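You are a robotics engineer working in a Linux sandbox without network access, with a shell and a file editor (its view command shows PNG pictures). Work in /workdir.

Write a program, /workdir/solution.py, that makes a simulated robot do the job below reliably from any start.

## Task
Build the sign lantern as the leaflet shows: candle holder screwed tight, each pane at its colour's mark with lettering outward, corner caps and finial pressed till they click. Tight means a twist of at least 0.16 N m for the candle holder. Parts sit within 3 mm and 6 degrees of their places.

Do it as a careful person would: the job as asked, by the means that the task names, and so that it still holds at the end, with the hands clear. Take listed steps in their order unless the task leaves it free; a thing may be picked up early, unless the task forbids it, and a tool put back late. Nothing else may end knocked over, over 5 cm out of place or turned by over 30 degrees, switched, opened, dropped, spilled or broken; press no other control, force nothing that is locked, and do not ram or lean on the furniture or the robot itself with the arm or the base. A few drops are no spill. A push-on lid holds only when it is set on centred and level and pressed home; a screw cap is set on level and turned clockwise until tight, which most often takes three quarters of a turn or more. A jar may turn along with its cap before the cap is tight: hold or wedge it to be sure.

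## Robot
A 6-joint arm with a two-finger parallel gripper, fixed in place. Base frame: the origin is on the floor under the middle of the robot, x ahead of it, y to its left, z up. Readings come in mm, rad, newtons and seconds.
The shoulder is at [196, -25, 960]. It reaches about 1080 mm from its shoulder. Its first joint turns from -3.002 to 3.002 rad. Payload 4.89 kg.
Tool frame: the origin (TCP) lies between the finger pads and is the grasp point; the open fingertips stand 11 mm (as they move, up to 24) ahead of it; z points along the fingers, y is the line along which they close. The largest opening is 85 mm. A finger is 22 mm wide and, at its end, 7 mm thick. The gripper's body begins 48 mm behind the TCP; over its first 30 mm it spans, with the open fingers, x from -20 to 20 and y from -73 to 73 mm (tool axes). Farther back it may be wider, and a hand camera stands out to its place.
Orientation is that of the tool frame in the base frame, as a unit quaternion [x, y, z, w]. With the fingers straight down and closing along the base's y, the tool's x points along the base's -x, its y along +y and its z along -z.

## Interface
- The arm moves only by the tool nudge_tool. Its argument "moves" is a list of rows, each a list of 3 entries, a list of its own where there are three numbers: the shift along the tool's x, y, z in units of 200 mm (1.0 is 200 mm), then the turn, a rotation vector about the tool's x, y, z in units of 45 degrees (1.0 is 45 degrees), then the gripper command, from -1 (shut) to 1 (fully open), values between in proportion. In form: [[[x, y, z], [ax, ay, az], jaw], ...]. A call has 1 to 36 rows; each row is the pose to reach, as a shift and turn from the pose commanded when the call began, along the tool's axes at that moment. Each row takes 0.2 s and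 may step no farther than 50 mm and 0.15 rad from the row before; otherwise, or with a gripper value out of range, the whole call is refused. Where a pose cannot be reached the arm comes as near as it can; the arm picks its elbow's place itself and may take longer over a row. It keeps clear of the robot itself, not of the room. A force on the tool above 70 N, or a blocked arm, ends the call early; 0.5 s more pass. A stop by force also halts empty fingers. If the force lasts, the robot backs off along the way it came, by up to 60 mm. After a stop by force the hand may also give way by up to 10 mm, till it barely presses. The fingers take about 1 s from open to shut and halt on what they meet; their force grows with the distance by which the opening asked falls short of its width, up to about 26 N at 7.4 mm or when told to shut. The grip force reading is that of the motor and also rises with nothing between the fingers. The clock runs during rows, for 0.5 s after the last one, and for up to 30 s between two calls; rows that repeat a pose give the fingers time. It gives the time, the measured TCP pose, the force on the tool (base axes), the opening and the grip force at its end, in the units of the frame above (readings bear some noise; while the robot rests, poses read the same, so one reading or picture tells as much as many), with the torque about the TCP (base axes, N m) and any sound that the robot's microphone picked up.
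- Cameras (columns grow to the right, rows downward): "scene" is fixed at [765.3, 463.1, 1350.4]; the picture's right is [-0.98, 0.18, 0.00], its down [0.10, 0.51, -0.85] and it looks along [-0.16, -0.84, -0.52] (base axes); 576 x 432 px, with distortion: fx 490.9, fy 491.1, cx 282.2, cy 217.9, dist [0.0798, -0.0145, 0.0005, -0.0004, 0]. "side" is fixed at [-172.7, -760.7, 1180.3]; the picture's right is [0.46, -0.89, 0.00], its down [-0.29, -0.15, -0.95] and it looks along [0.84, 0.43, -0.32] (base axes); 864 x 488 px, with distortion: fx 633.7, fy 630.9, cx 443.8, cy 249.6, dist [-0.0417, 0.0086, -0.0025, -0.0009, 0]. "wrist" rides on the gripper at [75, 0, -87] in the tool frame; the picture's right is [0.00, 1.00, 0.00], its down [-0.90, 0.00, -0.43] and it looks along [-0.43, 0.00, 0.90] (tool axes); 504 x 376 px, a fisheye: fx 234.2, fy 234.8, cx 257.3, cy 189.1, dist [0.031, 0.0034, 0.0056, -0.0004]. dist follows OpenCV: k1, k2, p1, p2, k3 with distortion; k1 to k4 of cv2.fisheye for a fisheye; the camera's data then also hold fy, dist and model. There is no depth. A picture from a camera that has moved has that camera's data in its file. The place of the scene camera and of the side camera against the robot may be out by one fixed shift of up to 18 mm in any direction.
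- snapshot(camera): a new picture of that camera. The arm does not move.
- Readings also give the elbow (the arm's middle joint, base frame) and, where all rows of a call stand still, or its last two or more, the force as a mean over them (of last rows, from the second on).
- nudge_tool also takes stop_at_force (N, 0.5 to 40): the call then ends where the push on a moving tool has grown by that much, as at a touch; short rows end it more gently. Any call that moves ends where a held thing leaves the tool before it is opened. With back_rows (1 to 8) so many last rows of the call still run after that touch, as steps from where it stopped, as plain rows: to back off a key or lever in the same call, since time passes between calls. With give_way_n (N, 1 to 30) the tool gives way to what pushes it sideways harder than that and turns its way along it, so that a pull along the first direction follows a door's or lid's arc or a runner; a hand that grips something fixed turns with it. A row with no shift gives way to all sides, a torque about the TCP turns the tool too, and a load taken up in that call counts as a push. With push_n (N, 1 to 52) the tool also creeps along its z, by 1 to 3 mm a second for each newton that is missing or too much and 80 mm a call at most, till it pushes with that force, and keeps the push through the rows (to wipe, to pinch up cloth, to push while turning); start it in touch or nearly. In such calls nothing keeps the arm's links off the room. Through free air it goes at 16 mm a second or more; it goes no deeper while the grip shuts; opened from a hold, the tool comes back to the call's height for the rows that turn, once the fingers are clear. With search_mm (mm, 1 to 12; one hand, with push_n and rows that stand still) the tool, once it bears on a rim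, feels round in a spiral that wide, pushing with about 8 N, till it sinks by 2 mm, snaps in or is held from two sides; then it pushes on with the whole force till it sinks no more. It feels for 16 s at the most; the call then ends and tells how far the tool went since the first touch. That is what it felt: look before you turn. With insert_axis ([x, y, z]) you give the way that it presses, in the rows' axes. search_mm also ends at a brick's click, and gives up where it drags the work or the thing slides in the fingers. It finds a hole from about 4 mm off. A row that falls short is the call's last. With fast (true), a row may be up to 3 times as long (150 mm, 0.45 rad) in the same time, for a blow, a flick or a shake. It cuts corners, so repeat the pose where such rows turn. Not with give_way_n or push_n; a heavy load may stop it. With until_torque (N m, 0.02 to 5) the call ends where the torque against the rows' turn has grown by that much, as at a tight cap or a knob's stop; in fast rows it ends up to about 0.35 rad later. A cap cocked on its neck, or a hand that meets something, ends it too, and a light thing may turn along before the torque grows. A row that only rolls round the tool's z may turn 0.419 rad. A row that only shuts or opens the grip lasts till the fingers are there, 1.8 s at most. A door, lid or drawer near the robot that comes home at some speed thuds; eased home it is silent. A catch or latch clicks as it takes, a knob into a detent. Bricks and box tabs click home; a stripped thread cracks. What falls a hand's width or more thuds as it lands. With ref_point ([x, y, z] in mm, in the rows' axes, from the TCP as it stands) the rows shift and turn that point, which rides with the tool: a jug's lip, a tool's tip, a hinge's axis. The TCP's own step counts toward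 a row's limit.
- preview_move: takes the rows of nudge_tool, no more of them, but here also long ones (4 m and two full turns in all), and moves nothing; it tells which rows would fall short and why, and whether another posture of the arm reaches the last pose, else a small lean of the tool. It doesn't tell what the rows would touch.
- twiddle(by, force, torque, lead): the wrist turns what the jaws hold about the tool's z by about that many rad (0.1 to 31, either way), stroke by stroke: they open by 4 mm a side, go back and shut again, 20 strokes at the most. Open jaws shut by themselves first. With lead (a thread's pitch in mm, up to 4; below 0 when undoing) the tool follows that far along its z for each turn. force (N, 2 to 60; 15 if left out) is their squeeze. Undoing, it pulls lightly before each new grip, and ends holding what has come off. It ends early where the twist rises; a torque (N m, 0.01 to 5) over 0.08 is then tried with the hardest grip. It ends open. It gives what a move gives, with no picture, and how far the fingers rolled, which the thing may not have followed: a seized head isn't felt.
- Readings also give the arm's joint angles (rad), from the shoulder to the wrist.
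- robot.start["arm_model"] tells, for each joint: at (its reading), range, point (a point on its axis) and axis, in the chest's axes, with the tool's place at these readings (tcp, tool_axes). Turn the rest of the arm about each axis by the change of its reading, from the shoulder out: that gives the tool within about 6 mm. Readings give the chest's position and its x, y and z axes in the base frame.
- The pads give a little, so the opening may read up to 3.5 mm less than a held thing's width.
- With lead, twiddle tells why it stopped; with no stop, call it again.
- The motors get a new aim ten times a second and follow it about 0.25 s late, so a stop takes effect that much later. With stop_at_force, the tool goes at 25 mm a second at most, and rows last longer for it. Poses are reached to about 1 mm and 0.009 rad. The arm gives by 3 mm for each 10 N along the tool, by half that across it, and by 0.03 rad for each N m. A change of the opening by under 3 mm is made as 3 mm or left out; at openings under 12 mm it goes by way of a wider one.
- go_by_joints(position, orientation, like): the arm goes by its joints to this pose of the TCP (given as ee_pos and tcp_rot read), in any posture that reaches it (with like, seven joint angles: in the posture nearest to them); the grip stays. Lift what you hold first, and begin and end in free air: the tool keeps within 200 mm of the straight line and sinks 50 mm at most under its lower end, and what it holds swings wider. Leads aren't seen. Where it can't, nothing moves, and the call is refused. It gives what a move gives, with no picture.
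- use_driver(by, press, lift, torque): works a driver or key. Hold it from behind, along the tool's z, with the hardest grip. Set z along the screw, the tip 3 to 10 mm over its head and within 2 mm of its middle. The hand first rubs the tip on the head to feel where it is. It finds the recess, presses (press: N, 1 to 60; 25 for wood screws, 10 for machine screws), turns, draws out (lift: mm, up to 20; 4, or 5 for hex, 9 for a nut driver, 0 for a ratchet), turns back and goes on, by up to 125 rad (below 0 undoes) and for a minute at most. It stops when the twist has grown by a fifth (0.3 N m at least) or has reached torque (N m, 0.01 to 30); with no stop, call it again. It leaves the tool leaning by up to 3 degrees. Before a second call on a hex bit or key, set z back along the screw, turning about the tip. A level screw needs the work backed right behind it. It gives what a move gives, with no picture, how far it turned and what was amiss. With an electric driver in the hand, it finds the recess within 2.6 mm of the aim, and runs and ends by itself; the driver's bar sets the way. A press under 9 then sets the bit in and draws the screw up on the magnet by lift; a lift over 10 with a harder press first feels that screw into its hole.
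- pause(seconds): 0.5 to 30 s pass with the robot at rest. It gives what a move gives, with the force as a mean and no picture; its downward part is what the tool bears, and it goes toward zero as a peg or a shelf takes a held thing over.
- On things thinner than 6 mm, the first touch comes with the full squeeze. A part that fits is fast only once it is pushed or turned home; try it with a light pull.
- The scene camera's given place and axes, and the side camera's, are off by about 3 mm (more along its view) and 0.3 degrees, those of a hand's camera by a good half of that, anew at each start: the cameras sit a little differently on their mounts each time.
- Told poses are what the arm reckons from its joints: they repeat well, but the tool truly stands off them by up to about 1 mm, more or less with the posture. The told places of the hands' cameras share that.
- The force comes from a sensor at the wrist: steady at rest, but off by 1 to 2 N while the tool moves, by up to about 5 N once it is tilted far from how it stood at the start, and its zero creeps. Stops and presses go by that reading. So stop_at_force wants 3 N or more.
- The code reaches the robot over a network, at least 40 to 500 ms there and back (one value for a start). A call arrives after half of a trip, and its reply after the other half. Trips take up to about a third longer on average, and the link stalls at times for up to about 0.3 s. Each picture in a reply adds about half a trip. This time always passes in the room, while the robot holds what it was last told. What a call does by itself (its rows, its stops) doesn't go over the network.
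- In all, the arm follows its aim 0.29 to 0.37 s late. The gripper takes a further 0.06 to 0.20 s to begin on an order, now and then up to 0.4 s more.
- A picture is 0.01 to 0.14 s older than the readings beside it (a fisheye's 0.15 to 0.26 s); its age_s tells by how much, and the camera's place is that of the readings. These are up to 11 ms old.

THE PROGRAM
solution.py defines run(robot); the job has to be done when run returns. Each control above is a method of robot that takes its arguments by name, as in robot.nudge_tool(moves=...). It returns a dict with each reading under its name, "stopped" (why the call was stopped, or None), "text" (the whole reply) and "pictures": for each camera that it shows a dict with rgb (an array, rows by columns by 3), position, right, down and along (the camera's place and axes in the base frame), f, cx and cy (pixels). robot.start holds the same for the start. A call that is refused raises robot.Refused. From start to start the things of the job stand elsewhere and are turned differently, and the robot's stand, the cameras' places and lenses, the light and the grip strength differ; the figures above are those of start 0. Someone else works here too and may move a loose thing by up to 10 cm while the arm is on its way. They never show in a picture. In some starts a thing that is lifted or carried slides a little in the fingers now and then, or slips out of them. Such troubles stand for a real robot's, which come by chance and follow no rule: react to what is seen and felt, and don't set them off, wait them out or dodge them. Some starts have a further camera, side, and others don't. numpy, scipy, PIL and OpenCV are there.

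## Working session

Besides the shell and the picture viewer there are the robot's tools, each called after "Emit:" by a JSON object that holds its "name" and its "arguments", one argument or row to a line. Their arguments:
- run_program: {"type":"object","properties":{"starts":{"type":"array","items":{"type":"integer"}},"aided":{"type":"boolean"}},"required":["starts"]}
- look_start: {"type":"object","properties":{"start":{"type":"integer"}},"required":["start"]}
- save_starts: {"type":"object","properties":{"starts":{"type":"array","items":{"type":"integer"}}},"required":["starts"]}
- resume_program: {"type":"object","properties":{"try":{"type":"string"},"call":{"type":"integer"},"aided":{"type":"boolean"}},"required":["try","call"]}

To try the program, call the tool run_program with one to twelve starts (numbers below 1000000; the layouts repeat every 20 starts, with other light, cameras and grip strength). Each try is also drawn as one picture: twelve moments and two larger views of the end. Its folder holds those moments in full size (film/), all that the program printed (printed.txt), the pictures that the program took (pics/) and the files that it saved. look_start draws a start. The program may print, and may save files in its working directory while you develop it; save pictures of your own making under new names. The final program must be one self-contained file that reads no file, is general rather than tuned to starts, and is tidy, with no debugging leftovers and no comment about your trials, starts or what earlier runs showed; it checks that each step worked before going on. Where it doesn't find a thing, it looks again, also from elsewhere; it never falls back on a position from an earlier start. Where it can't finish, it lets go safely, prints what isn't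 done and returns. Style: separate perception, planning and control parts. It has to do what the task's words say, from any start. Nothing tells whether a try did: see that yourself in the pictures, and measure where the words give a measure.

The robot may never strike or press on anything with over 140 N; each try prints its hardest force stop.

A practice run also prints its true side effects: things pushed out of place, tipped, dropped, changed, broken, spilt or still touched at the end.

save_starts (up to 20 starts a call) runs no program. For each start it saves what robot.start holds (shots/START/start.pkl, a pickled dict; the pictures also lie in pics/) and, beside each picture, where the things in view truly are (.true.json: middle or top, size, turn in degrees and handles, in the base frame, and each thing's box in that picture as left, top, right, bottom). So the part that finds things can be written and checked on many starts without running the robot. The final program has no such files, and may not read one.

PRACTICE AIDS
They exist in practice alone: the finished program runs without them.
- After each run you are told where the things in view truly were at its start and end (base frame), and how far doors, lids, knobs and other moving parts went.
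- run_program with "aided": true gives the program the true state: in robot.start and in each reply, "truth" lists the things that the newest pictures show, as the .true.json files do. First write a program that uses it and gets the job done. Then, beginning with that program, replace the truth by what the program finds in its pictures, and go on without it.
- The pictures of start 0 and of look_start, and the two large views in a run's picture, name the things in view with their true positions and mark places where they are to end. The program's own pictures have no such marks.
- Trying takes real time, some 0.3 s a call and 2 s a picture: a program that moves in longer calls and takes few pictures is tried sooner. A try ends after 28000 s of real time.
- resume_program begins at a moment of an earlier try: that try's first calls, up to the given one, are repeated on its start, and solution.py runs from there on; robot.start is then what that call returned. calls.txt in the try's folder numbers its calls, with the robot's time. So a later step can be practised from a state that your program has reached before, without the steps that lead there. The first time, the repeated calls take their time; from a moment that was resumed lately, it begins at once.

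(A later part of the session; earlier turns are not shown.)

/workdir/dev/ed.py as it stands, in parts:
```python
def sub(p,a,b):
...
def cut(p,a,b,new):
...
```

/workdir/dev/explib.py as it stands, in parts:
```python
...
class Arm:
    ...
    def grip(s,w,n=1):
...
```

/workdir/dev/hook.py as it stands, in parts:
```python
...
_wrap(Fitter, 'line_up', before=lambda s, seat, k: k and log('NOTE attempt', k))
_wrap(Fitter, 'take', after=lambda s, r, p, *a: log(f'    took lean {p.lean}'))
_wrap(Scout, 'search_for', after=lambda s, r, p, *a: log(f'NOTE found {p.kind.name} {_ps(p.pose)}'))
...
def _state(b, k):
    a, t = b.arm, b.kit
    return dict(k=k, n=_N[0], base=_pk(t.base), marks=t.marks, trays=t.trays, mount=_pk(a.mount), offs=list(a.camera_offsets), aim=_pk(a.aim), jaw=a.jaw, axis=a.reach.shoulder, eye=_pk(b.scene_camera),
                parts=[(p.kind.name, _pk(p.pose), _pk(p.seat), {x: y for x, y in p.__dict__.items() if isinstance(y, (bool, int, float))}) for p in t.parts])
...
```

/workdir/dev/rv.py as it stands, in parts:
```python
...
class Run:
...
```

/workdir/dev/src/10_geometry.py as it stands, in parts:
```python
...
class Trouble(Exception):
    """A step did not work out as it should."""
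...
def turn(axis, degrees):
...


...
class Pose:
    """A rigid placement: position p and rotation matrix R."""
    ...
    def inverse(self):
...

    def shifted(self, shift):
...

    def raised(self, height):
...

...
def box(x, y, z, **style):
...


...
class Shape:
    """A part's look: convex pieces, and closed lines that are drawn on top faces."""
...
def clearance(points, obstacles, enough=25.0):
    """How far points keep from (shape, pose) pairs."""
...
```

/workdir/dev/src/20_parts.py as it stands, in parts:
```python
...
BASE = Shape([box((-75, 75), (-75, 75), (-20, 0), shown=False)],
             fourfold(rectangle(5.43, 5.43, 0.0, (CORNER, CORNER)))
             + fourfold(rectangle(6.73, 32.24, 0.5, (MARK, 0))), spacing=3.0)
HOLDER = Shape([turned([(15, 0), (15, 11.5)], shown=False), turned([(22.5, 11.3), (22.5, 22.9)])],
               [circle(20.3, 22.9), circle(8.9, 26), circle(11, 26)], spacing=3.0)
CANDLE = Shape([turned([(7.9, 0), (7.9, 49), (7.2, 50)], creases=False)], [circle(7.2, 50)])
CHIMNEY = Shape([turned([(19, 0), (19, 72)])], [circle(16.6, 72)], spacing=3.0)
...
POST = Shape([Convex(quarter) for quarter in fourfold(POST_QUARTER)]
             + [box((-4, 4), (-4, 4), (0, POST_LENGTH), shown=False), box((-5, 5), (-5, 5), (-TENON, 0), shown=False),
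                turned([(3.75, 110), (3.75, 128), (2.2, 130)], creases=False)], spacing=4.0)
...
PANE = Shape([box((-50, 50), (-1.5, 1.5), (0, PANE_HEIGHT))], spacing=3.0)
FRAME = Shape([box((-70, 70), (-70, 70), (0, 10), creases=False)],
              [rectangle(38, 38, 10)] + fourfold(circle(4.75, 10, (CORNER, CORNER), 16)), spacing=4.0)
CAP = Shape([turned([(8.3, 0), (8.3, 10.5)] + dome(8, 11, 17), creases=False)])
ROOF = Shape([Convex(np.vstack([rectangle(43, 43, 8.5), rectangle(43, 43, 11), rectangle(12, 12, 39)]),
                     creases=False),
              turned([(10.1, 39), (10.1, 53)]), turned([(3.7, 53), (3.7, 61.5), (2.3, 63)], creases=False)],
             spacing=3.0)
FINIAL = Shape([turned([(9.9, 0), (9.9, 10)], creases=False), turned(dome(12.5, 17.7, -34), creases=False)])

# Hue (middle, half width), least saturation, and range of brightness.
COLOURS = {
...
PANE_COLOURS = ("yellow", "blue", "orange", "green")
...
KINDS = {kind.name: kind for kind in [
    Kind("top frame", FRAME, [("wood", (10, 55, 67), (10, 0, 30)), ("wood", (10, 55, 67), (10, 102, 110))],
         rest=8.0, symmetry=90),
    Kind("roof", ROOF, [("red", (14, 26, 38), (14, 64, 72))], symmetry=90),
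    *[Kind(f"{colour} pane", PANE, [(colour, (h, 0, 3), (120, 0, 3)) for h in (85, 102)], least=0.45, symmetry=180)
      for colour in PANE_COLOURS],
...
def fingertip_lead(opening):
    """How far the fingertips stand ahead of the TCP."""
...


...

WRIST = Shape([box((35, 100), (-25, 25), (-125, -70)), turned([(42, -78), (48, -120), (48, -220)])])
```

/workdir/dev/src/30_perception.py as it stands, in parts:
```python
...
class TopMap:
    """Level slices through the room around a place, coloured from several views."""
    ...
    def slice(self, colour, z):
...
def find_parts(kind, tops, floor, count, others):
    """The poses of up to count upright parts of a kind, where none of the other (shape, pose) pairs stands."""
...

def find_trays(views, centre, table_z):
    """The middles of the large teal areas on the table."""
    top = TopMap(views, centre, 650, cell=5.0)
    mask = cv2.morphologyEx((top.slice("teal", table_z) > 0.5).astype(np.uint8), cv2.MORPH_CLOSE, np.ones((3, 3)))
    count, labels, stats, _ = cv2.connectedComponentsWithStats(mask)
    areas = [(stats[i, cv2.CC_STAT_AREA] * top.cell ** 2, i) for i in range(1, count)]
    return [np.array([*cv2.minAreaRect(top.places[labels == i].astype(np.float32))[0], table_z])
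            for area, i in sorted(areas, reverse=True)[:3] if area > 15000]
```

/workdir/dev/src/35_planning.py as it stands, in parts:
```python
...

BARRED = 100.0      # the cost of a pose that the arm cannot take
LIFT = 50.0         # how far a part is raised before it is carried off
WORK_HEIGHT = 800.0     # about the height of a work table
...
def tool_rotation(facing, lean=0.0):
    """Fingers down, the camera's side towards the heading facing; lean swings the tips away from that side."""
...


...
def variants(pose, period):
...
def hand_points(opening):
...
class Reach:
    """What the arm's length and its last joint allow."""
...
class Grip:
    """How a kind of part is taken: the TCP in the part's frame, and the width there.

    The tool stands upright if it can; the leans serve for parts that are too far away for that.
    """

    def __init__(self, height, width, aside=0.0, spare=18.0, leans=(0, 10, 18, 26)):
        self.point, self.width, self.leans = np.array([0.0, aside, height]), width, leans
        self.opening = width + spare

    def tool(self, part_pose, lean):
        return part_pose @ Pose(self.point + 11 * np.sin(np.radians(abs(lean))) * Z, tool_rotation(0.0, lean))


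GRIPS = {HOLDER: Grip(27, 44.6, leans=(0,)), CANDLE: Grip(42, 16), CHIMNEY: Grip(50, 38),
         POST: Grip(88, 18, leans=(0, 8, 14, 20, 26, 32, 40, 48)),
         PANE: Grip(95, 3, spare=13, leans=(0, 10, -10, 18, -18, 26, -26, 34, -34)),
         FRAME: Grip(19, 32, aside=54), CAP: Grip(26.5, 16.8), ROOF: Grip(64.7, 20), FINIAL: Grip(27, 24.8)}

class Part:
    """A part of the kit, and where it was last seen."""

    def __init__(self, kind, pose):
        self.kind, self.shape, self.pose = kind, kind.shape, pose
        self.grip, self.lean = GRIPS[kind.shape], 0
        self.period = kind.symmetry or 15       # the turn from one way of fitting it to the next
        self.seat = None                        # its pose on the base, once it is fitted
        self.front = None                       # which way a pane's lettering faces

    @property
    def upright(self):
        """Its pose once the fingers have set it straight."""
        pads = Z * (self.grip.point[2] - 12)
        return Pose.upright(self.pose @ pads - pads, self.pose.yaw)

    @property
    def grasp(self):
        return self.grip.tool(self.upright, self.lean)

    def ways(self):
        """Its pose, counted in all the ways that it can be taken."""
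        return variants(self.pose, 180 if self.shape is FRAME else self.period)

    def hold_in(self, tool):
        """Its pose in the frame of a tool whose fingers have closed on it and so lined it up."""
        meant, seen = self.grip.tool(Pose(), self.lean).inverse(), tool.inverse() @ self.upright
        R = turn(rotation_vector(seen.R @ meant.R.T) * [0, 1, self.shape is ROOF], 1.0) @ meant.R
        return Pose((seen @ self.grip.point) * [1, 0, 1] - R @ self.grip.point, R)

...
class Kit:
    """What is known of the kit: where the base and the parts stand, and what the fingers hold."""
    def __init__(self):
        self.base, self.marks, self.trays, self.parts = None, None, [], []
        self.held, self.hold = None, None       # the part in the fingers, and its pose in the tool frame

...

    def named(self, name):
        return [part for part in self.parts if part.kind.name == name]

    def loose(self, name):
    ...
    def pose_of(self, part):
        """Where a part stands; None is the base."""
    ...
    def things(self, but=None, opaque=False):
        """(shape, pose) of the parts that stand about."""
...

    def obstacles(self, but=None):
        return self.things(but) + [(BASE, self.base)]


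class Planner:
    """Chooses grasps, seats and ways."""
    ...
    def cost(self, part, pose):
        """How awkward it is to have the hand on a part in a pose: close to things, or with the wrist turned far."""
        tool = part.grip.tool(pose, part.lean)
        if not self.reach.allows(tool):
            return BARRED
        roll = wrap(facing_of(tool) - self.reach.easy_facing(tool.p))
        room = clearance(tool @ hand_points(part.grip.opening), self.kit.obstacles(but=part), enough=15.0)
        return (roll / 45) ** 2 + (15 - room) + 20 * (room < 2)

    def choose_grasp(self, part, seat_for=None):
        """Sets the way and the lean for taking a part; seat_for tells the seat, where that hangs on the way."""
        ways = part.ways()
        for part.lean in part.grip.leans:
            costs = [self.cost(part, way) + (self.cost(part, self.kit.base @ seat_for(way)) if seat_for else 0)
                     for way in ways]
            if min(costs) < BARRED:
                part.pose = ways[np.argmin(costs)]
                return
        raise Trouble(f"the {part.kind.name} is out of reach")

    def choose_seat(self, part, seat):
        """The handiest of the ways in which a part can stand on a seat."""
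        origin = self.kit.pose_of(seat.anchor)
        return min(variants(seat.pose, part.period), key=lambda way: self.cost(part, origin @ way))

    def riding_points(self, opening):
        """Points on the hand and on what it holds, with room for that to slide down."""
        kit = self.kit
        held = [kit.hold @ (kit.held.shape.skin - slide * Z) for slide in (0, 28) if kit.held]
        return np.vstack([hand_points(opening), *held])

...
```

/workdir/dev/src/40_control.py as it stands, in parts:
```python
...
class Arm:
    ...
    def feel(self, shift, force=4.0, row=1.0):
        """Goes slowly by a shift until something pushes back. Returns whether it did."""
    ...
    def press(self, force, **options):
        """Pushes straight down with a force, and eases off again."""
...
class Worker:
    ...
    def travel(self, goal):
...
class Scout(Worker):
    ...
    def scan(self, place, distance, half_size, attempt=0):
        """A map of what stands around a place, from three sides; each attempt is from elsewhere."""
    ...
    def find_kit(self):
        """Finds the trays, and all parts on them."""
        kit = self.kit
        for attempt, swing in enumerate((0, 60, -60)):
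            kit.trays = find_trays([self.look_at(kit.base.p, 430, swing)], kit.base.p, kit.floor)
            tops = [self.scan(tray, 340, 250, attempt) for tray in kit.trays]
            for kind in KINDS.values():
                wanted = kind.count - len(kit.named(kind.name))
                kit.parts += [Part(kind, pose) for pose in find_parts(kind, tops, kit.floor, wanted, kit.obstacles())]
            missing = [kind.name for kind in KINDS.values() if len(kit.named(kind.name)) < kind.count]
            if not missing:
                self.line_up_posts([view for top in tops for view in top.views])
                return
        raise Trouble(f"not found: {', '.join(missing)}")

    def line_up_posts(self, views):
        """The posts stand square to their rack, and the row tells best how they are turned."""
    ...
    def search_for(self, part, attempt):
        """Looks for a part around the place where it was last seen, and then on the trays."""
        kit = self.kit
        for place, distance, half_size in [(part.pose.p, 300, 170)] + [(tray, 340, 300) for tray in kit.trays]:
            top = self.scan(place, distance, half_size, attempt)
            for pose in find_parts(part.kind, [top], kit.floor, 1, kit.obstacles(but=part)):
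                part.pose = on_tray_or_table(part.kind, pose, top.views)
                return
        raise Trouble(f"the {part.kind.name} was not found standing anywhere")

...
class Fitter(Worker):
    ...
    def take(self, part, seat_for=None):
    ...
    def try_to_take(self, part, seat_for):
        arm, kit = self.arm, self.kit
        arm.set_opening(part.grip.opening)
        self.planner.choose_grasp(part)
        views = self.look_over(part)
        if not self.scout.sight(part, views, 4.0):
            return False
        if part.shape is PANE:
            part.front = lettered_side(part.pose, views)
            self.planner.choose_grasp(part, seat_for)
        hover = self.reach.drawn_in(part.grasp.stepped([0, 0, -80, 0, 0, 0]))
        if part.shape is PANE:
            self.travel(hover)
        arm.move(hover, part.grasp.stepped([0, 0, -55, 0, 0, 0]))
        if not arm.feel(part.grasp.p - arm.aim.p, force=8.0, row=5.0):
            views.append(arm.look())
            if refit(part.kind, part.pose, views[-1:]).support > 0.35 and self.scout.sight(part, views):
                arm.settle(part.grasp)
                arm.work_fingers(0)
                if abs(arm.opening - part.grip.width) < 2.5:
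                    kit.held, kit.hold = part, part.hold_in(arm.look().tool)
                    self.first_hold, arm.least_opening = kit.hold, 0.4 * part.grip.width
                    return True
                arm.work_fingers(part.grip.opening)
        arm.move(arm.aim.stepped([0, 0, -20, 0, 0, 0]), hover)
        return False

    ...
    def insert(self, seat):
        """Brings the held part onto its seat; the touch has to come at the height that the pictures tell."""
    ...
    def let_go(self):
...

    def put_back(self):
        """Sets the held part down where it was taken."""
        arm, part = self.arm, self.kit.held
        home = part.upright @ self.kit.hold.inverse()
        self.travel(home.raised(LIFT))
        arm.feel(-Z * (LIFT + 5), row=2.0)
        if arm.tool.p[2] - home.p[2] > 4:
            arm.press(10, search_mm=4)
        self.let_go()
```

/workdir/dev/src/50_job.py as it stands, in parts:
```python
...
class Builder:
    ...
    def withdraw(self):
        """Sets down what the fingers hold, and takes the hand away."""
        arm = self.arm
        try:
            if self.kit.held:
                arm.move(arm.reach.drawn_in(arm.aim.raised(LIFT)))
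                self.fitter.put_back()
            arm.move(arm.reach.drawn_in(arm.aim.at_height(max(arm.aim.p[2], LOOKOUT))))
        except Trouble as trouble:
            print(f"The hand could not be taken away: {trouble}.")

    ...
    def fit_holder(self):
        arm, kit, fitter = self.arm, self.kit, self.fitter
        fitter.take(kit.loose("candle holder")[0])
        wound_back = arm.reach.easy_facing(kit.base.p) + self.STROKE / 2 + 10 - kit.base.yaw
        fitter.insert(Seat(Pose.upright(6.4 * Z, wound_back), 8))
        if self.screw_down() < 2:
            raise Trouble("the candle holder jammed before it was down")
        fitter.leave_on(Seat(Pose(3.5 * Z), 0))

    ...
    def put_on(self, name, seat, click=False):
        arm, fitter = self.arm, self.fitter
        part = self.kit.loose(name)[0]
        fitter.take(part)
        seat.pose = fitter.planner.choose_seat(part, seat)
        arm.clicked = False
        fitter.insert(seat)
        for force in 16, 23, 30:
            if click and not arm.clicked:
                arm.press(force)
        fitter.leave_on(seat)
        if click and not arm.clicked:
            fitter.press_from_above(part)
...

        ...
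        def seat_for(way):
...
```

View /workdir/tmp/a.png

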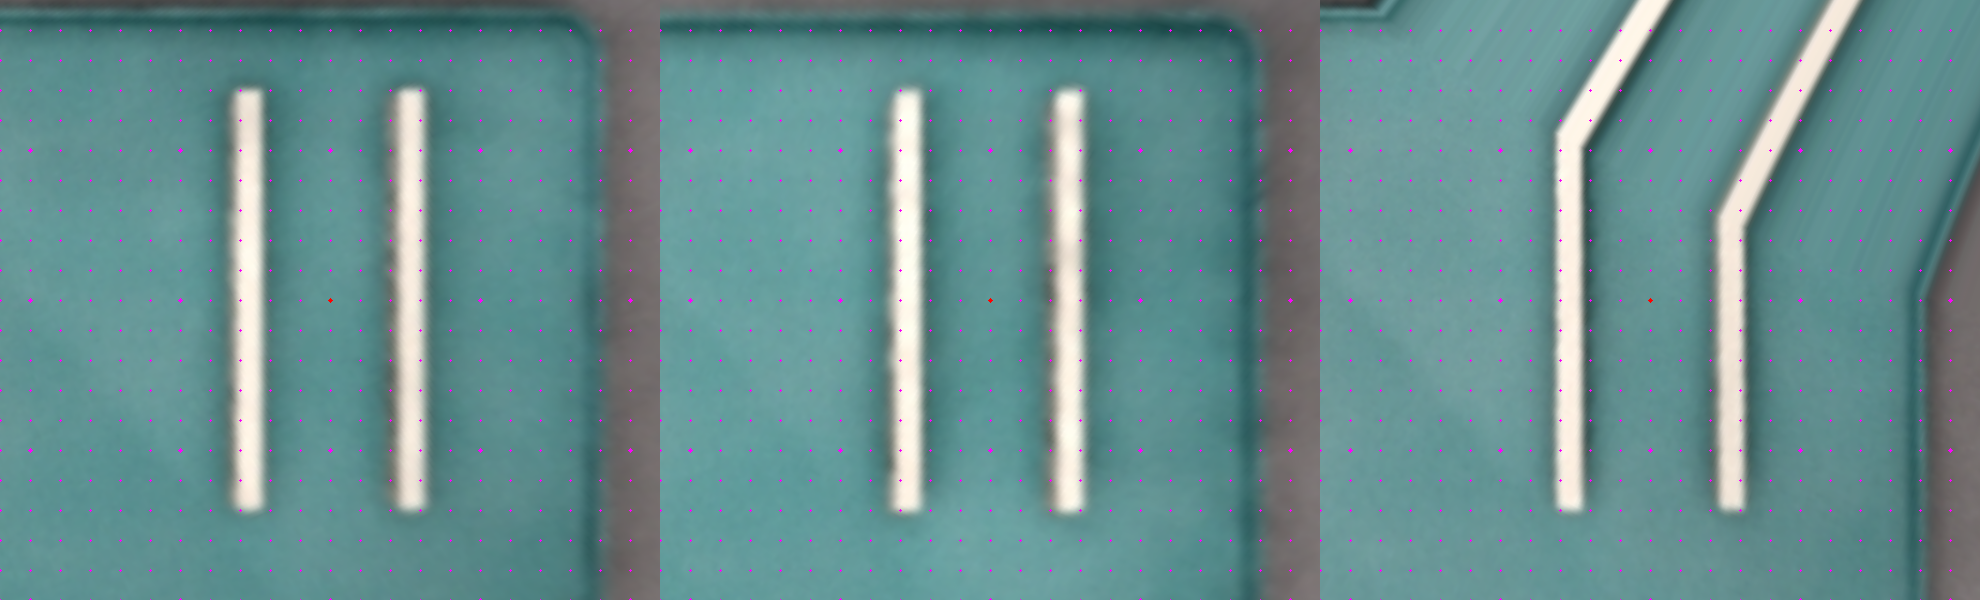

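```bash
cd /workdir && cp -r dev/src dev/src_017 && cat dev/ed.py && python - <<'E'
import sys; sys.path.insert(0,'dev')
from ed import *
sub(K,'''# Hue (middle, half width)''','''# What the parts stand in and on, in the frame of the posts' row, the top frame, a pane and a tray.
RACK = Shape([box((-115, 115), (-16, 16), (-16, 0))])
RAILS = Shape([box((x - 5, x + 5), (-70, 70), (-8, 0)) for x in (-27, 27)])
CLIPS = Shape([box((x - 6, x + 6), (-8, 8), (0, 20)) for x in (-36, 36)])
TRAY_RIM = Shape([box((s * 130, s * 136), (-151, 151), (0, 8)) for s in (-1, 1)]
                 + [box((-136, 136), (s * 145, s * 151), (0, 8)) for s in (-1, 1)])

# Hue (middle, half width)''')
sub(P,'''    """The middles of the large teal areas on the table."""
    top = TopMap(views, centre, 650, cell=5.0)
    mask = cv2.morphologyEx((top.slice("teal", table_z) > 0.5).astype(np.uint8), cv2.MORPH_CLOSE, np.ones((3, 3)))''',
'''    """The poses of the large teal areas on the table, with y along their longer sides."""
    top = TopMap(views, centre, 650, cell=5.0)
    mask = cv2.morphologyEx((top.slice("teal", floor + 6) > 0.5).astype(np.uint8), cv2.MORPH_CLOSE, np.ones((3, 3)))''')
sub(P,'def find_trays(views, centre, table_z):','def find_trays(views, centre, floor):')
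sub(P,'''    return [np.array([*cv2.minAreaRect(top.places[labels == i].astype(np.float32))[0], table_z])
            for area, i in sorted(areas, reverse=True)[:3] if area > 15000]''',
'''    outlines = [cv2.minAreaRect(top.places[labels == i].astype(np.float32))
                for area, i in sorted(areas, reverse=True)[:2] if area > 15000]
    return [Pose.upright([*middle, floor], yaw + 90 * (width > length)) for middle, (width, length), yaw in outlines]''')
sub(L,'''    The tool stands upright if it can; the leans serve for parts that are too far away for that.
    """

    def __init__(self, height, width, aside=0.0, spare=18.0, leans=(0, 10, 18, 26)):
        self.point, self.width, self.leans = np.array([0.0, aside, height]), width, leans
        self.opening = width + spare

    def tool(self, part_pose, lean):
        return part_pose @ Pose(self.point + 11 * np.sin(np.radians(abs(lean))) * Z, tool_rotation(0.0, lean))
''','''    The tool stands upright and centred if it can. The leans and the offsets along the pads serve for parts that
    are too far away for that, or too close to other things.
    """

    def __init__(self, height, width, aside=0.0, spare=18.0, leans=(0, 10, 18, 26), offsets=(0, 5, -5)):
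        self.point, self.width, self.opening = np.array([0.0, aside, height]), width, width + spare
        self.stances = list(itertools.product(leans, offsets))

    def tool(self, part_pose, lean, offset):
        place = self.point + [offset, 0, 11 * np.sin(np.radians(abs(lean)))]
        return part_pose @ Pose(place, tool_rotation(0.0, lean))
''')
sub(L,'''         POST: Grip(88, 18, leans=(0, 8, 14, 20, 26, 32, 40, 48)),
         PANE: Grip(95, 3, spare=13, leans=(0, 10, -10, 18, -18, 26, -26, 34, -34)),
         FRAME: Grip(19, 32, aside=54), CAP: Grip(26.5, 16.8), ROOF: Grip(64.7, 20), FINIAL: Grip(27, 24.8)}''',
'''         POST: Grip(88, 18, leans=(0, 8, 14, 20, 26, 32, 40, 48), offsets=(0,)),
         PANE: Grip(95, 3, spare=13, leans=(0, 10, -10, 18, -18, 26, -26, 34, -34), offsets=(0,)),
         FRAME: Grip(19, 32, aside=54), CAP: Grip(26.5, 16.8), ROOF: Grip(64.7, 20), FINIAL: Grip(27, 24.8)}''')
sub(L,'HOLDER: Grip(27, 44.6, leans=(0,)), CANDLE','HOLDER: Grip(27, 44.6, leans=(0,), offsets=(0,)), CANDLE')
sub(L,'self.grip, self.lean = GRIPS[kind.shape], 0','self.grip, self.lean, self.offset = GRIPS[kind.shape], 0, 0')
sub(L,'''    @property
    def grasp(self):
        return self.grip.tool(self.upright, self.lean)
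''','''    @property
    def grasp(self):
        return self.tool_at(self.upright)

    def tool_at(self, pose):
        return self.grip.tool(pose, self.lean, self.offset)
''')
sub(L,'self.grip.tool(Pose(), self.lean).inverse()','self.tool_at(Pose()).inverse()')
sub(L,'tool = part.grip.tool(pose, part.lean)','tool = part.tool_at(pose)')
sub(L,'''        self.held, self.hold = None, None ''','''        self.fixtures = []                      # (shape, pose) of racks, rims and what else is in the way
        self.held, self.hold = None, None ''')
sub(L,'''    def obstacles(self, but=None):
        return self.things(but) + [(BASE, self.base)]
''','''    def taken_places(self, but=None):
        return self.things(but) + [(BASE, self.base)]

    def obstacles(self, but=None):
        return self.taken_places(but) + self.fixtures
''')
sub(L,'''BARRED = 100.0      # the cost of a pose that the arm cannot take
''','''CRAMPED = 50.0      # the cost of a pose in which the hand would touch something
BARRED = 1000.0     # the cost of a pose that the arm cannot take
''')
sub(L,'+ 20 * (room < 2)','+ CRAMPED * (room < 1.5)')
cut(L,'    def choose_grasp(','    def choose_seat(','''    def choose_grasp(self, part, seat_for=None):
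        """Sets the way and the stance for taking a part; seat_for tells the seat, where that hangs on the way."""
        ways, options = part.ways(), []
        for part.lean, part.offset in part.grip.stances:
            for way in ways:
                cost = max(self.cost(part, way), self.cost(part, self.kit.base @ seat_for(way)) if seat_for else 0)
                options.append((cost + 0.1 * abs(part.lean) * (cost > CRAMPED), way, part.lean, part.offset))
            cost, *choice = min(options, key=lambda option: option[0])
            if cost < CRAMPED:
                break
        if cost >= BARRED:
            raise Trouble(f"the {part.kind.name} is out of reach")
        part.pose, part.lean, part.offset = choice

''')
sub(C,'tops = [self.scan(tray, 340, 250, attempt) for tray in kit.trays]','tops = [self.scan(tray.p, 340, 250, attempt) for tray in kit.trays]')
sub(C,'''                kit.parts += [Part(kind, pose) for pose in find_parts(kind, tops, kit.floor, wanted, kit.obstacles())]''',
'''                poses = find_parts(kind, tops, kit.floor, wanted, kit.taken_places())
                kit.parts += [Part(kind, pose) for pose in poses]''')
sub(C,'''                self.line_up_posts([view for top in tops for view in top.views])
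''','''                self.line_up_posts([view for top in tops for view in top.views])
                kit.note_fixtures()
''')
sub(L,'''    def named(self, name):''','''    def note_fixtures(self):
        """The places of the racks follow from those of the parts in them."""
        posts = [post.pose for post in self.named("post")]
        self.fixtures = [(RACK, Pose(np.mean([post.p for post in posts], 0), posts[0].R)),
                         (RAILS, self.named("top frame")[0].pose), *[(TRAY_RIM, tray) for tray in self.trays],
                         *[(CLIPS, part.pose) for part in self.parts if part.shape is PANE]]

    def named(self, name):''')
sub(C,'[(tray, 340, 300) for tray in kit.trays]','[(tray.p, 340, 300) for tray in kit.trays]')
sub(C,'kit.floor, 1, kit.obstacles(but=part))','kit.floor, 1, kit.taken_places(but=part))')
sub(C,'''        if not arm.feel(part.grasp.p - arm.aim.p, force=8.0, row=5.0):
            views.append''','''        if arm.feel(part.grasp.p - arm.aim.p, force=8.0, row=5.0):
            kit.fixtures.append((fingertips(arm.opening), arm.tool))
        else:
            views.append''')
sub(K,'''WRIST = Shape(''','''def fingertips(opening):
    """The space just ahead of the fingers, in the tool frame."""
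    tip, gap = fingertip_lead(opening), opening / 2
    return Shape([box((-11, 11), (s * gap, s * (gap + 7.5)), (tip - 2, tip + 30)) for s in (-1, 1)])


WRIST = Shape(''')
E
sed -i 's/marks=t.marks, trays=t.trays,/marks=t.marks, trays=[_pk(x) for x in t.trays], fixtures=[(_name(s), _pk(p)) for s, p in t.fixtures if _name(s) != "?"],/; s/t.trays = st\[.trays.\];/t.trays = [Pose(*x) for x in st["trays"]]; t.fixtures = [(globals()[n], Pose(*p)) for n, p in st["fixtures"]];/; s/took lean {p.lean}/took lean {p.lean} offset {p.offset}/' dev/hook.py; grep -n "fixtures" dev/hook.py | cut -c1-200; cat dev/t6.py
```

```text
def sub(p,a,b):
    p='/workdir/dev/'+p; s=open(p).read(); assert a in s,(p,a); open(p,'w').write(s.replace(a,b))
def cut(p,a,b,new):
    p='/workdir/dev/'+p; s=open(p).read(); i=s.index(a); j=s.index(b,i) if b else len(s); open(p,'w').write(s[:i]+new+s[j:])
G,K,P,L,C,J='src/10_geometry.py','src/20_parts.py','src/30_perception.py','src/35_planning.py','src/40_control.py','src/50_job.py'
69:    return dict(k=k, n=_N[0], base=_pk(t.base), marks=t.marks, trays=[_pk(x) for x in t.trays], fixtures=[(_name(s), _pk(p)) for s, p in t.fixtures if _name(s) != "?"], mount=_pk(a.mount), offs=lis
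83:            a, t = b.arm, b.kit; t.base = Pose(*st['base']); t.marks = st['marks']; t.trays = [Pose(*x) for x in st["trays"]]; t.fixtures = [(globals()[n], Pose(*p)) for n, p in st["fixtures"]]; a.
import sys; sys.path.insert(0,'/workdir/dev')
from dv import *
import json
for s in range(20):
    seen={}
    for f in glob.glob(f'shots/{s}/pics/*.true.json'):
        for x in json.load(open(f))['things']: seen[(x['name'],tuple(x['centre']))]=x
    kit=Kit(); reach=Reach([60,0,960]); pl=Planner(kit,reach)
    for (n,c),x in seen.items():
        if 'base' in n: kit.base=Pose.upright([c[0],c[1],757.5],x['yaw']); continue
        k=[k for k in KINDS.values() if k.name.split()[-1]==n.split()[-1] and (k.shape is not PANE or k.name.split()[0]==n.split()[0])][0]
        kit.parts.append(Part(k,Pose.upright([c[0],c[1],734+k.rest],x['yaw']+(0 if k.shape is not PANE else 0))))
    out=[]
    for p in kit.parts:
        try:
            pl.choose_grasp(p)
            if p.lean or pl.cost(p,p.pose)>6: out.append(f'{p.kind.name} l{p.lean} c{pl.cost(p,p.pose):.0f} sp{reach.spare(p.grasp):.0f}')
        except Trouble as t: out.append(str(t))
    print(s,out)
```

```bash
cd /workdir && python - <<'E'
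import sys; sys.path.insert(0,'dev')
from ed import *
sub(L,'CRAMPED = 50.0 ','CRAMPED = 100.0')
sub(L,'''                cost = max(self.cost(part, way), self.cost(part, self.kit.base @ seat_for(way)) if seat_for else 0)
                options.append((cost + 0.1 * abs(part.lean) * (cost > CRAMPED), way, part.lean, part.offset))
''','''                cost = self.cost(part, way) + (self.cost(part, self.kit.base @ seat_for(way)) if seat_for else 0)
                options.append((cost, way, part.lean, part.offset))
''')
E
cat > dev/t8.py <<'E'
import sys; sys.path.insert(0,'/workdir/dev')
from rv import *
def kit_at(r,k):
    st=r.states[0]; kit=Kit(); kit.base=Pose(*st['base'])
    for n,p,s,m in st['parts']: kit.parts.append(Part(KINDS[n],Pose(*p)))
    v=r[next(k for k,m in enumerate(r.meta) if m['who']=='survey.find_kit.look_at')]
    kit.trays=find_trays([v],kit.base.p,kit.floor); kit.note_fixtures()
    for part,(n,p,s,m) in zip(kit.parts,r.states[k-1]['parts']): part.seat=s and Pose(*s)
    return kit,Planner(kit,Reach(st['axis']))
NAMES=[None,'candle holder','candle','chimney']+['post']*4+[c+' pane' for c in PANE_COLOURS]+['top frame']+['corner cap']*4+['roof','finial']
def room(pl,p): return clearance(p.grasp@hand_points(p.grip.opening),pl.kit.obstacles(but=p),15.)
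if __name__=='__main__':
  rng=np.random.default_rng(0); stats={}
  for d in sorted(glob.glob('runs/017*')):
    r=Run('/workdir/'+d); out=[]
    for k in range(1,len(r.states)):
        kit,pl=kit_at(r,k); p=kit.loose(NAMES[k])[0]; t=time.time(); pl.choose_grasp(p); t=time.time()-t
        if p.lean or p.offset or room(pl,p)<6: out.append(f'{NAMES[k]} l{p.lean} o{p.offset} r{room(pl,p):.0f}')
        if p.shape in(POST,PANE,FRAME): continue
        home=p.pose; n=0
        while n<4:
            p.pose=home.shifted(turn(Z,rng.uniform(0,360))@X*rng.uniform(40,100))
            if not any((np.abs((t_.inverse()@p.pose.p)[:2])<[130,145]).all() for t_ in kit.trays) or clearance(p.pose@p.shape.skin,kit.obstacles(but=p))<0.5: continue
            n+=1; t=time.time()
            try: pl.choose_grasp(p); res=(room(pl,p),p.lean,p.offset,time.time()-t)
            except Trouble: res=(-99,0,0,0)
            stats.setdefault(NAMES[k],[]).append(res)
    print(d[-7:],out)
  for n,s in stats.items():
    s=np.array(s); print(n,len(s),'blocked',(s[:,0]<0).mean().round(2),'tight',((s[:,0]>=0)&(s[:,0]<1.5)).mean().round(2),'lean',(s[:,1]!=0).mean().round(2),'offset',(s[:,2]!=0).mean().round(2),'t',s[:,3].max().round(1),np.sort(s[:,0])[:8].round(0))
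E
time python dev/t8.py
```

```text
start36 []
start37 []
start38 []
start39 []
start40 ['post l20 o0 r6', 'post l8 o0 r15']
start41 []
start43 []
start44 []
start45 []
start46 []
start50 ['post l8 o0 r15', 'post l26 o0 r7', 'post l14 o0 r15']
start52 []
candle holder 48 blocked 0.21 tight 0.12 lean 0.0 offset 0.0 t 0.1 [-1. -1. -1. -1. -1. -1. -1. -1.]
candle 48 blocked 0.0 tight 0.0 lean 0.04 offset 0.1 t 0.4 [2. 2. 3. 3. 4. 5. 5. 6.]
chimney 48 blocked 0.0 tight 0.0 lean 0.0 offset 0.0 t 0.1 [ 6.  9.  9. 10. 11. 12. 13. 14.]
corner cap 188 blocked 0.0 tight 0.0 lean 0.01 offset 0.09 t 0.9 [2. 2. 2. 2. 2. 2. 2. 2.]
roof 44 blocked 0.0 tight 0.0 lean 0.0 offset 0.0 t 0.0 [15. 15. 15. 15. 15. 15. 15. 15.]
finial 44 blocked 0.0 tight 0.0 lean 0.0 offset 0.0 t 0.1 [ 2.  3.  3.  3. 11. 13. 14. 15.]
real	0m53.085s
user	0m52.827s
sys	0m0.688s
```

```bash
cd /workdir && python - <<'E'
import sys; sys.path.insert(0,'dev')
from ed import *
sub(L,'HOLDER: Grip(27, 44.6, leans=(0,), offsets=(0,)), CANDLE','HOLDER: Grip(27, 44.6, offsets=(0,)), CANDLE')
sub(L,'''        self.kind, self.shape, self.pose = kind, kind.shape, pose
''','''        self.kind, self.shape, self.pose = kind, kind.shape, pose
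        self.home = pose                        # where it stood at first
''')
cut(L,'    def choose_seat(','    def riding_points','''    def handiest(self, part, pose, origin=Pose()):
        """The handiest of the ways in which the held part can stand in a place, which is counted from origin."""
        return min(variants(pose, part.period), key=lambda way: self.cost(part, origin @ way))

''')
sub(J,'seat.pose = fitter.planner.choose_seat(part, seat)','seat.pose = fitter.planner.handiest(part, seat.pose, self.kit.pose_of(seat.anchor))')
cut(C,'    def put_back(',None,'''    def set_down(self, pose):
        """Sets the held part down on its tray."""
        arm, part = self.arm, self.kit.held
        tool = pose @ self.kit.hold.inverse()
        self.travel(tool.raised(LIFT))
        arm.feel(-Z * (LIFT + 5), row=2.0)
        if part.kind.rest and arm.tool.p[2] - tool.p[2] > 4:
            arm.press(10, search_mm=4)
        part.pose = pose
        self.let_go()
''')
sub(J,'self.fitter.put_back()','self.fitter.set_down(self.kit.held.upright)')
sub(J,'''        fitter.take(kit.loose("candle holder")[0])
''','''        holder = kit.loose("candle holder")[0]
        fitter.take(holder)
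        if holder.lean:
            fitter.set_down(fitter.planner.handiest(holder, holder.home))
            fitter.take(holder)
        if holder.lean:
            raise Trouble("the candle holder cannot be taken from straight above")
''')
E
time python dev/t8.py | tail -6
```

```text
candle holder 48 blocked 0.0 tight 0.0 lean 0.33 offset 0.0 t 0.3 [2. 2. 2. 2. 2. 2. 3. 4.]
candle 48 blocked 0.0 tight 0.0 lean 0.04 offset 0.1 t 0.4 [2. 2. 3. 3. 4. 5. 5. 6.]
chimney 48 blocked 0.0 tight 0.0 lean 0.0 offset 0.0 t 0.1 [ 6.  9.  9. 10. 11. 12. 13. 14.]
corner cap 188 blocked 0.0 tight 0.0 lean 0.01 offset 0.09 t 0.9 [2. 2. 2. 2. 2. 2. 2. 2.]
roof 44 blocked 0.0 tight 0.0 lean 0.0 offset 0.0 t 0.0 [15. 15. 15. 15. 15. 15. 15. 15.]
finial 44 blocked 0.0 tight 0.0 lean 0.0 offset 0.0 t 0.1 [ 2.  3.  3.  3. 11. 13. 14. 15.]
real	0m54.417s
user	0m54.117s
sys	0m0.736s
```

```bash
cd /workdir && cat dev/build.py dev/an.py; cat > dev/x_stance.py <<'E'
_cg = Planner.choose_grasp
_forced = {HOLDER: [(26, 0), (0, 0)], CANDLE: [(18, 5)], CHIMNEY: [(18, -5)], CAP: [(0, 5), (0, -5), (18, 5), (26, -5)], FINIAL: [(18, 5)], ROOF: [(10, 0)], FRAME: [(10, 0)]}
def _c(self, part, seat_for=None):
    if _forced.get(part.shape):
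        old = part.grip.stances; part.grip.stances = [_forced[part.shape].pop(0)]
        try: return _cg(self, part, seat_for)
        finally: part.grip.stances = old
    return _cg(self, part, seat_for)
Planner.choose_grasp = _c
E
python dev/build.py extra=dev/x_stance.py
```

```text
"""usage: build.py [stop=N] [resume=runs/xxx:step] [final]"""
import sys,glob,pickle,base64
a=dict(x.split('=') if '=' in x else (x,1) for x in sys.argv[1:])
src=''.join(open(f).read() for f in sorted(glob.glob('/workdir/dev/src/*.py')))
if 'final' not in a:
    res=None
    if 'resume' in a:
        d,k=a['resume'].split(':'); st=[s for s in pickle.load(open(d+'/dev.pkl','rb'))['states'] if s['k']==int(k)][0]
        res=base64.b64encode(pickle.dumps(st)).decode(); print('resume',d,'at call',st['n'])
    src+=f"\nSTOP={a.get('stop',99)}\nFRESH={a.get('fresh',0)}\nRESUME={res!r}\n"+open('/workdir/dev/hook.py').read()
    if 'extra' in a: src+=open(a['extra']).read()
open('/workdir/solution.py','w').write(src); compile(src,'s','exec')
"""an.py RUNPREFIX : the odd things in the logs"""
import sys,glob,re,numpy as np
for f in sorted(glob.glob(f'/workdir/runs/{sys.argv[1]}*/log.txt')):
    print('##',f.split('/')[-2]); step=''; out={}; who=''
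    for l in open(f):
        l=l.rstrip()
        if l.startswith('===='): step=l[5:]; continue
        n=re.match(r'#(\d+)',l); 
        if n: call=n.group(1)
        add=lambda s: out.setdefault(step,[]).append(f'#{call} {s}')
        if ' LOOK ' in l: who=l.split()[3]; look=l.split()[2]
        if step.startswith('0 '): continue
        m=re.search(r'fit (\w+) .*sup ([\d.]+)/(\d+) d=\[(.*?)\]',l)
        if m:
            d=[float(x) for x in m.group(4).split(',')]
            if max(map(abs,d))>(3 if 'take' in who else 2) or (float(m.group(2))<.5 and int(m.group(3))>12): add(f'{who.split(".")[-1]}[{look}] {m.group(1)} s{m.group(2)}/{m.group(3)} d{[round(x,1) for x in d]}'.replace(', ',','))
        m=re.search(r'held (\w+) gain ([-\d.]+) foot \[(.*?)\] swing (\S+) views (\d)',l)
        if m and float(m.group(2))>.15 and np.linalg.norm(np.array(m.group(3).split(),float))>2: add(f'HELD[{look}] v{m.group(5)} g{m.group(2)} {",".join(m.group(3).split())} sw{m.group(4)}')
        m=re.search(r'gap (\S+) off',l)
        if m and abs(float(m.group(1)))>2: add('GAP '+m.group(1))
        if 'lower.press' in l and 'push_n' in l and 'search' not in l: add('press')
        if 'slide_in.feel' in l and 'stopped' in l and ': 3.0' in l: add('peck')
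        if 'line_up.feel' in l and 'stopped' in l: add('BUMP')
        if 'search_mm' in l: add('SEARCH '+''.join(re.findall(r'touch: (\[.*?\])',l)).replace(', ',','))
        h=re.search(r'heard: ([^|]*)',l)
        if h and not ('snap' in h.group(1) and ('cap' in step or 'finial' in step)): add('heard '+h.group(1))
        s=re.search(r'stopped[^:]*: (.*)',l)
        if s and not re.match(r'force|the torque grew|it sank',s.group(1)): add('STOP '+s.group(1)[:90])
        if 'out of reach' in l or 'REFUSED' in l or 'Trouble' in l or l.startswith('NOTE'): add(l[-110:])
    for k,v in out.items(): print(' ',k,':',' ; '.join(v)[:int(sys.argv[2]) if len(sys.argv)>2 else 700])
```

Emit:
{"name": "run_program", "arguments": {
  "starts": [44,47]
}}

```text
start 44: the program ran to its end; ended at 1054 s after 513 calls; force stops 0; side effects: none; picture: runs/018_start44/film.png
truly, at the start (base frame, mm): sign lantern base middle [459.0, -368.0, 751.0], turned 125.0 degrees; sign candle middle [300.0, -474.0, 759.0], turned -133.0 degrees; glass chimney middle [408.0, -574.0, 770.0], turned -133.0 degrees; lantern post middle [774.0, -203.0, 807.0], turned -136.0 degrees; lantern post middle [729.0, -245.0, 807.0], turned -136.0 degrees; lantern post middle [684.0, -288.0, 807.0], turned -136.0 degrees; lantern post middle [639.0, -331.0, 807.0], turned -136.0 degrees; green lantern pane middle [261.0, -632.0, 788.0], turned -133.0 degrees; orange lantern pane middle [324.0, -691.0, 788.0], turned -133.0 degrees; blue lantern pane middle [229.0, -603.0, 788.0], turned -133.0 degrees; yellow lantern pane middle [293.0, -662.0, 788.0], turned -133.0 degrees; lantern top frame middle [627.0, -119.0, 747.0], turned -136.0 degrees; lantern roof middle [205.0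, -510.0, 765.0], turned 38.0 degrees; candle holder middle [349.0, -519.0, 747.0], turned -133.0 degrees; corner cap middle [494.0, -168.0, 743.0], turned -136.0 degrees; corner cap middle [530.0, -205.0, 743.0], turned -136.0 degrees
truly, at the end (base frame, mm): sign lantern base middle [459.0, -368.0, 751.0], turned 125.0 degrees; sign candle middle [459.0, -368.0, 800.0], turned -113.0 degrees; glass chimney middle [459.0, -368.0, 811.0], turned -113.0 degrees; lantern post middle [473.0, -292.0, 816.0], turned -145.0 degrees; lantern post middle [535.0, -382.0, 816.0], turned 126.0 degrees; lantern post middle [382.0, -354.0, 816.0], turned -145.0 degrees; lantern post middle [445.0, -445.0, 816.0], turned 125.0 degrees; green lantern pane middle [504.0, -337.0, 812.0], turned 125.0 degrees; orange lantern pane middle [427.0, -323.0, 812.0], turned -145.0 degrees; blue lantern pane middle [413.0, -400.0, 812.0], turned -55.0 degrees; yellow lantern pane middle [491.0, -414.0, 812.0], turned 35.0 degrees; lantern top frame middle [458.0, -368.0, 873.0], turned 125.0 degrees; lantern roof middle [458.0, -368.0, 903.0], turned 35.0 degrees; candle holder middle [459.0, -368.0, 774.0], turned 45.0 degrees; corner cap middle [445.0, -445.0, 888.0], turned -176.0 degrees; corner cap middle [382.0, -354.0, 888.0], turned -161.0 degrees
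The lantern is built.

start 47: the program ran to its end; ended at 988 s after 496 calls; force stops 0; side effects: none; picture: runs/018_start47/film.png
truly, at the start (base frame, mm): sign lantern base middle [513.0, -357.0, 751.0], turned -144.0 degrees; sign candle middle [383.0, -460.0, 759.0], turned -136.0 degrees; glass chimney middle [486.0, -565.0, 770.0], turned -136.0 degrees; lantern post middle [847.0, -206.0, 807.0], turned -135.0 degrees; lantern post middle [803.0, -250.0, 807.0], turned -135.0 degrees; lantern post middle [759.0, -293.0, 807.0], turned -135.0 degrees; lantern post middle [714.0, -337.0, 807.0], turned -135.0 degrees; green lantern pane middle [335.0, -616.0, 788.0], turned -136.0 degrees; orange lantern pane middle [395.0, -677.0, 788.0], turned -136.0 degrees; blue lantern pane middle [305.0, -585.0, 788.0], turned -136.0 degrees; yellow lantern pane middle [365.0, -646.0, 788.0], turned -136.0 degrees; lantern top frame middle [699.0, -125.0, 747.0], turned -135.0 degrees; lantern roof middle [248.0, -526.0, 765.0], turned -136.0 degrees; candle holder middle [430.0, -508.0, 747.0], turned -136.0 degrees; corner cap middle [566.0, -175.0, 743.0], turned -135.0 degrees; corner cap middle [603.0, -212.0, 743.0], turned -135.0 degrees
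truly, at the end (base frame, mm): sign lantern base middle [513.0, -357.0, 751.0], turned -144.0 degrees; sign candle middle [513.0, -357.0, 800.0], turned -114.0 degrees; glass chimney middle [512.0, -356.0, 811.0], turned -115.0 degrees; lantern post middle [435.0, -344.0, 816.0], turned -144.0 degrees; lantern post middle [589.0, -369.0, 816.0], turned 125.0 degrees; lantern post middle [500.0, -433.0, 816.0], turned 126.0 degrees; lantern post middle [525.0, -279.0, 816.0], turned -144.0 degrees; green lantern pane middle [481.0, -311.0, 812.0], turned -144.0 degrees; orange lantern pane middle [468.0, -389.0, 812.0], turned -54.0 degrees; blue lantern pane middle [545.0, -401.0, 812.0], turned 36.0 degrees; yellow lantern pane middle [557.0, -324.0, 812.0], turned 126.0 degrees; lantern top frame middle [513.0, -357.0, 873.0], turned 126.0 degrees; lantern roof middle [513.0, -356.0, 902.0], turned -144.0 degrees; candle holder middle [513.0, -357.0, 774.0], turned 51.0 degrees; corner cap middle [589.0, -369.0, 888.0], turned -130.0 degrees; corner cap middle [435.0, -344.0, 888.0], turned -130.0 degrees
The lantern is built.
```

```bash
cd /workdir && python dev/an.py 018 420; grep -h "took lean" runs/018_start44/log.txt | tr -s ' \n' ' '; python dev/build.py
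```

```text
## 018_start44
  2 candle : #127 HELD[25] v1 g0.34 -2.4,0.,-1.5 sw0.0,-0.5,-0.0 ; #130 HELD[26] v2 g0.31 -2.4,0.,-1.5 sw0.0,-0.5,-0.0 ; #130 HELD[26] v1 g0.29 -2.4,0.,-1.5 sw0.0,-0.5,-0.0 ; #134 press ; #136 SEARCH [1.4,-2.6,-12.0]
  11 green pane : #345 HELD[84] v1 g0.28 0.,0.,-29. sw0.0,-0.0,-0.0
  18 finial : #499 HELD[125] v1 g0.26 -2.6,0.,-1.4 sw-0.0,3.0,-0.0 ; #502 HELD[126] v2 g0.23 -2.2,-0.,-0.9 sw-0.0,3.3,-0.0 ; #512 confirm[127] FINIAL s0.89/64 d[0.8,-0.4,-2.4]
## 018_start47
  2 candle : #124 HELD[25] v1 g0.62 -3.2,-0.,-1.8 sw0.0,-0.5,0.0 ; #127 HELD[26] v2 g0.49 -2.9,-0.,-1.5 sw0.0,-0.5,0.0 ; #127 HELD[26] v1 g0.68 7.7,0.,2. sw-0.0,-6.8,0.0 ; #133 press ; #135 SEARCH [1.8,-1.9,-12.0] ; #139 confirm[27] CANDLE s0.80/98 d[1.2,-0.9,-2.2]
  3 chimney : #155 press
  18 finial : #495 confirm[127] FINIAL s0.85/63 d[1.5,-1.7,-2.3]
 took lean 26 offset 0 took lean 0 offset 0 took lean 18 offset 5 took lean 18 offset -5 took lean 0 offset 0 took lean 0 offset 0 took lean 0 offset 0 took lean 0 offset 0 took lean 0 offset 0 took lean 0 offset 0 took lean 0 offset 0 took lean 0 offset 0 took lean 10 offset 0 took lean 0 offset 5 took lean 0 offset -5 took lean 18 offset 5 took lean 26 offset -5 took lean 10 offset 0 took lean 18 offset 5 
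```

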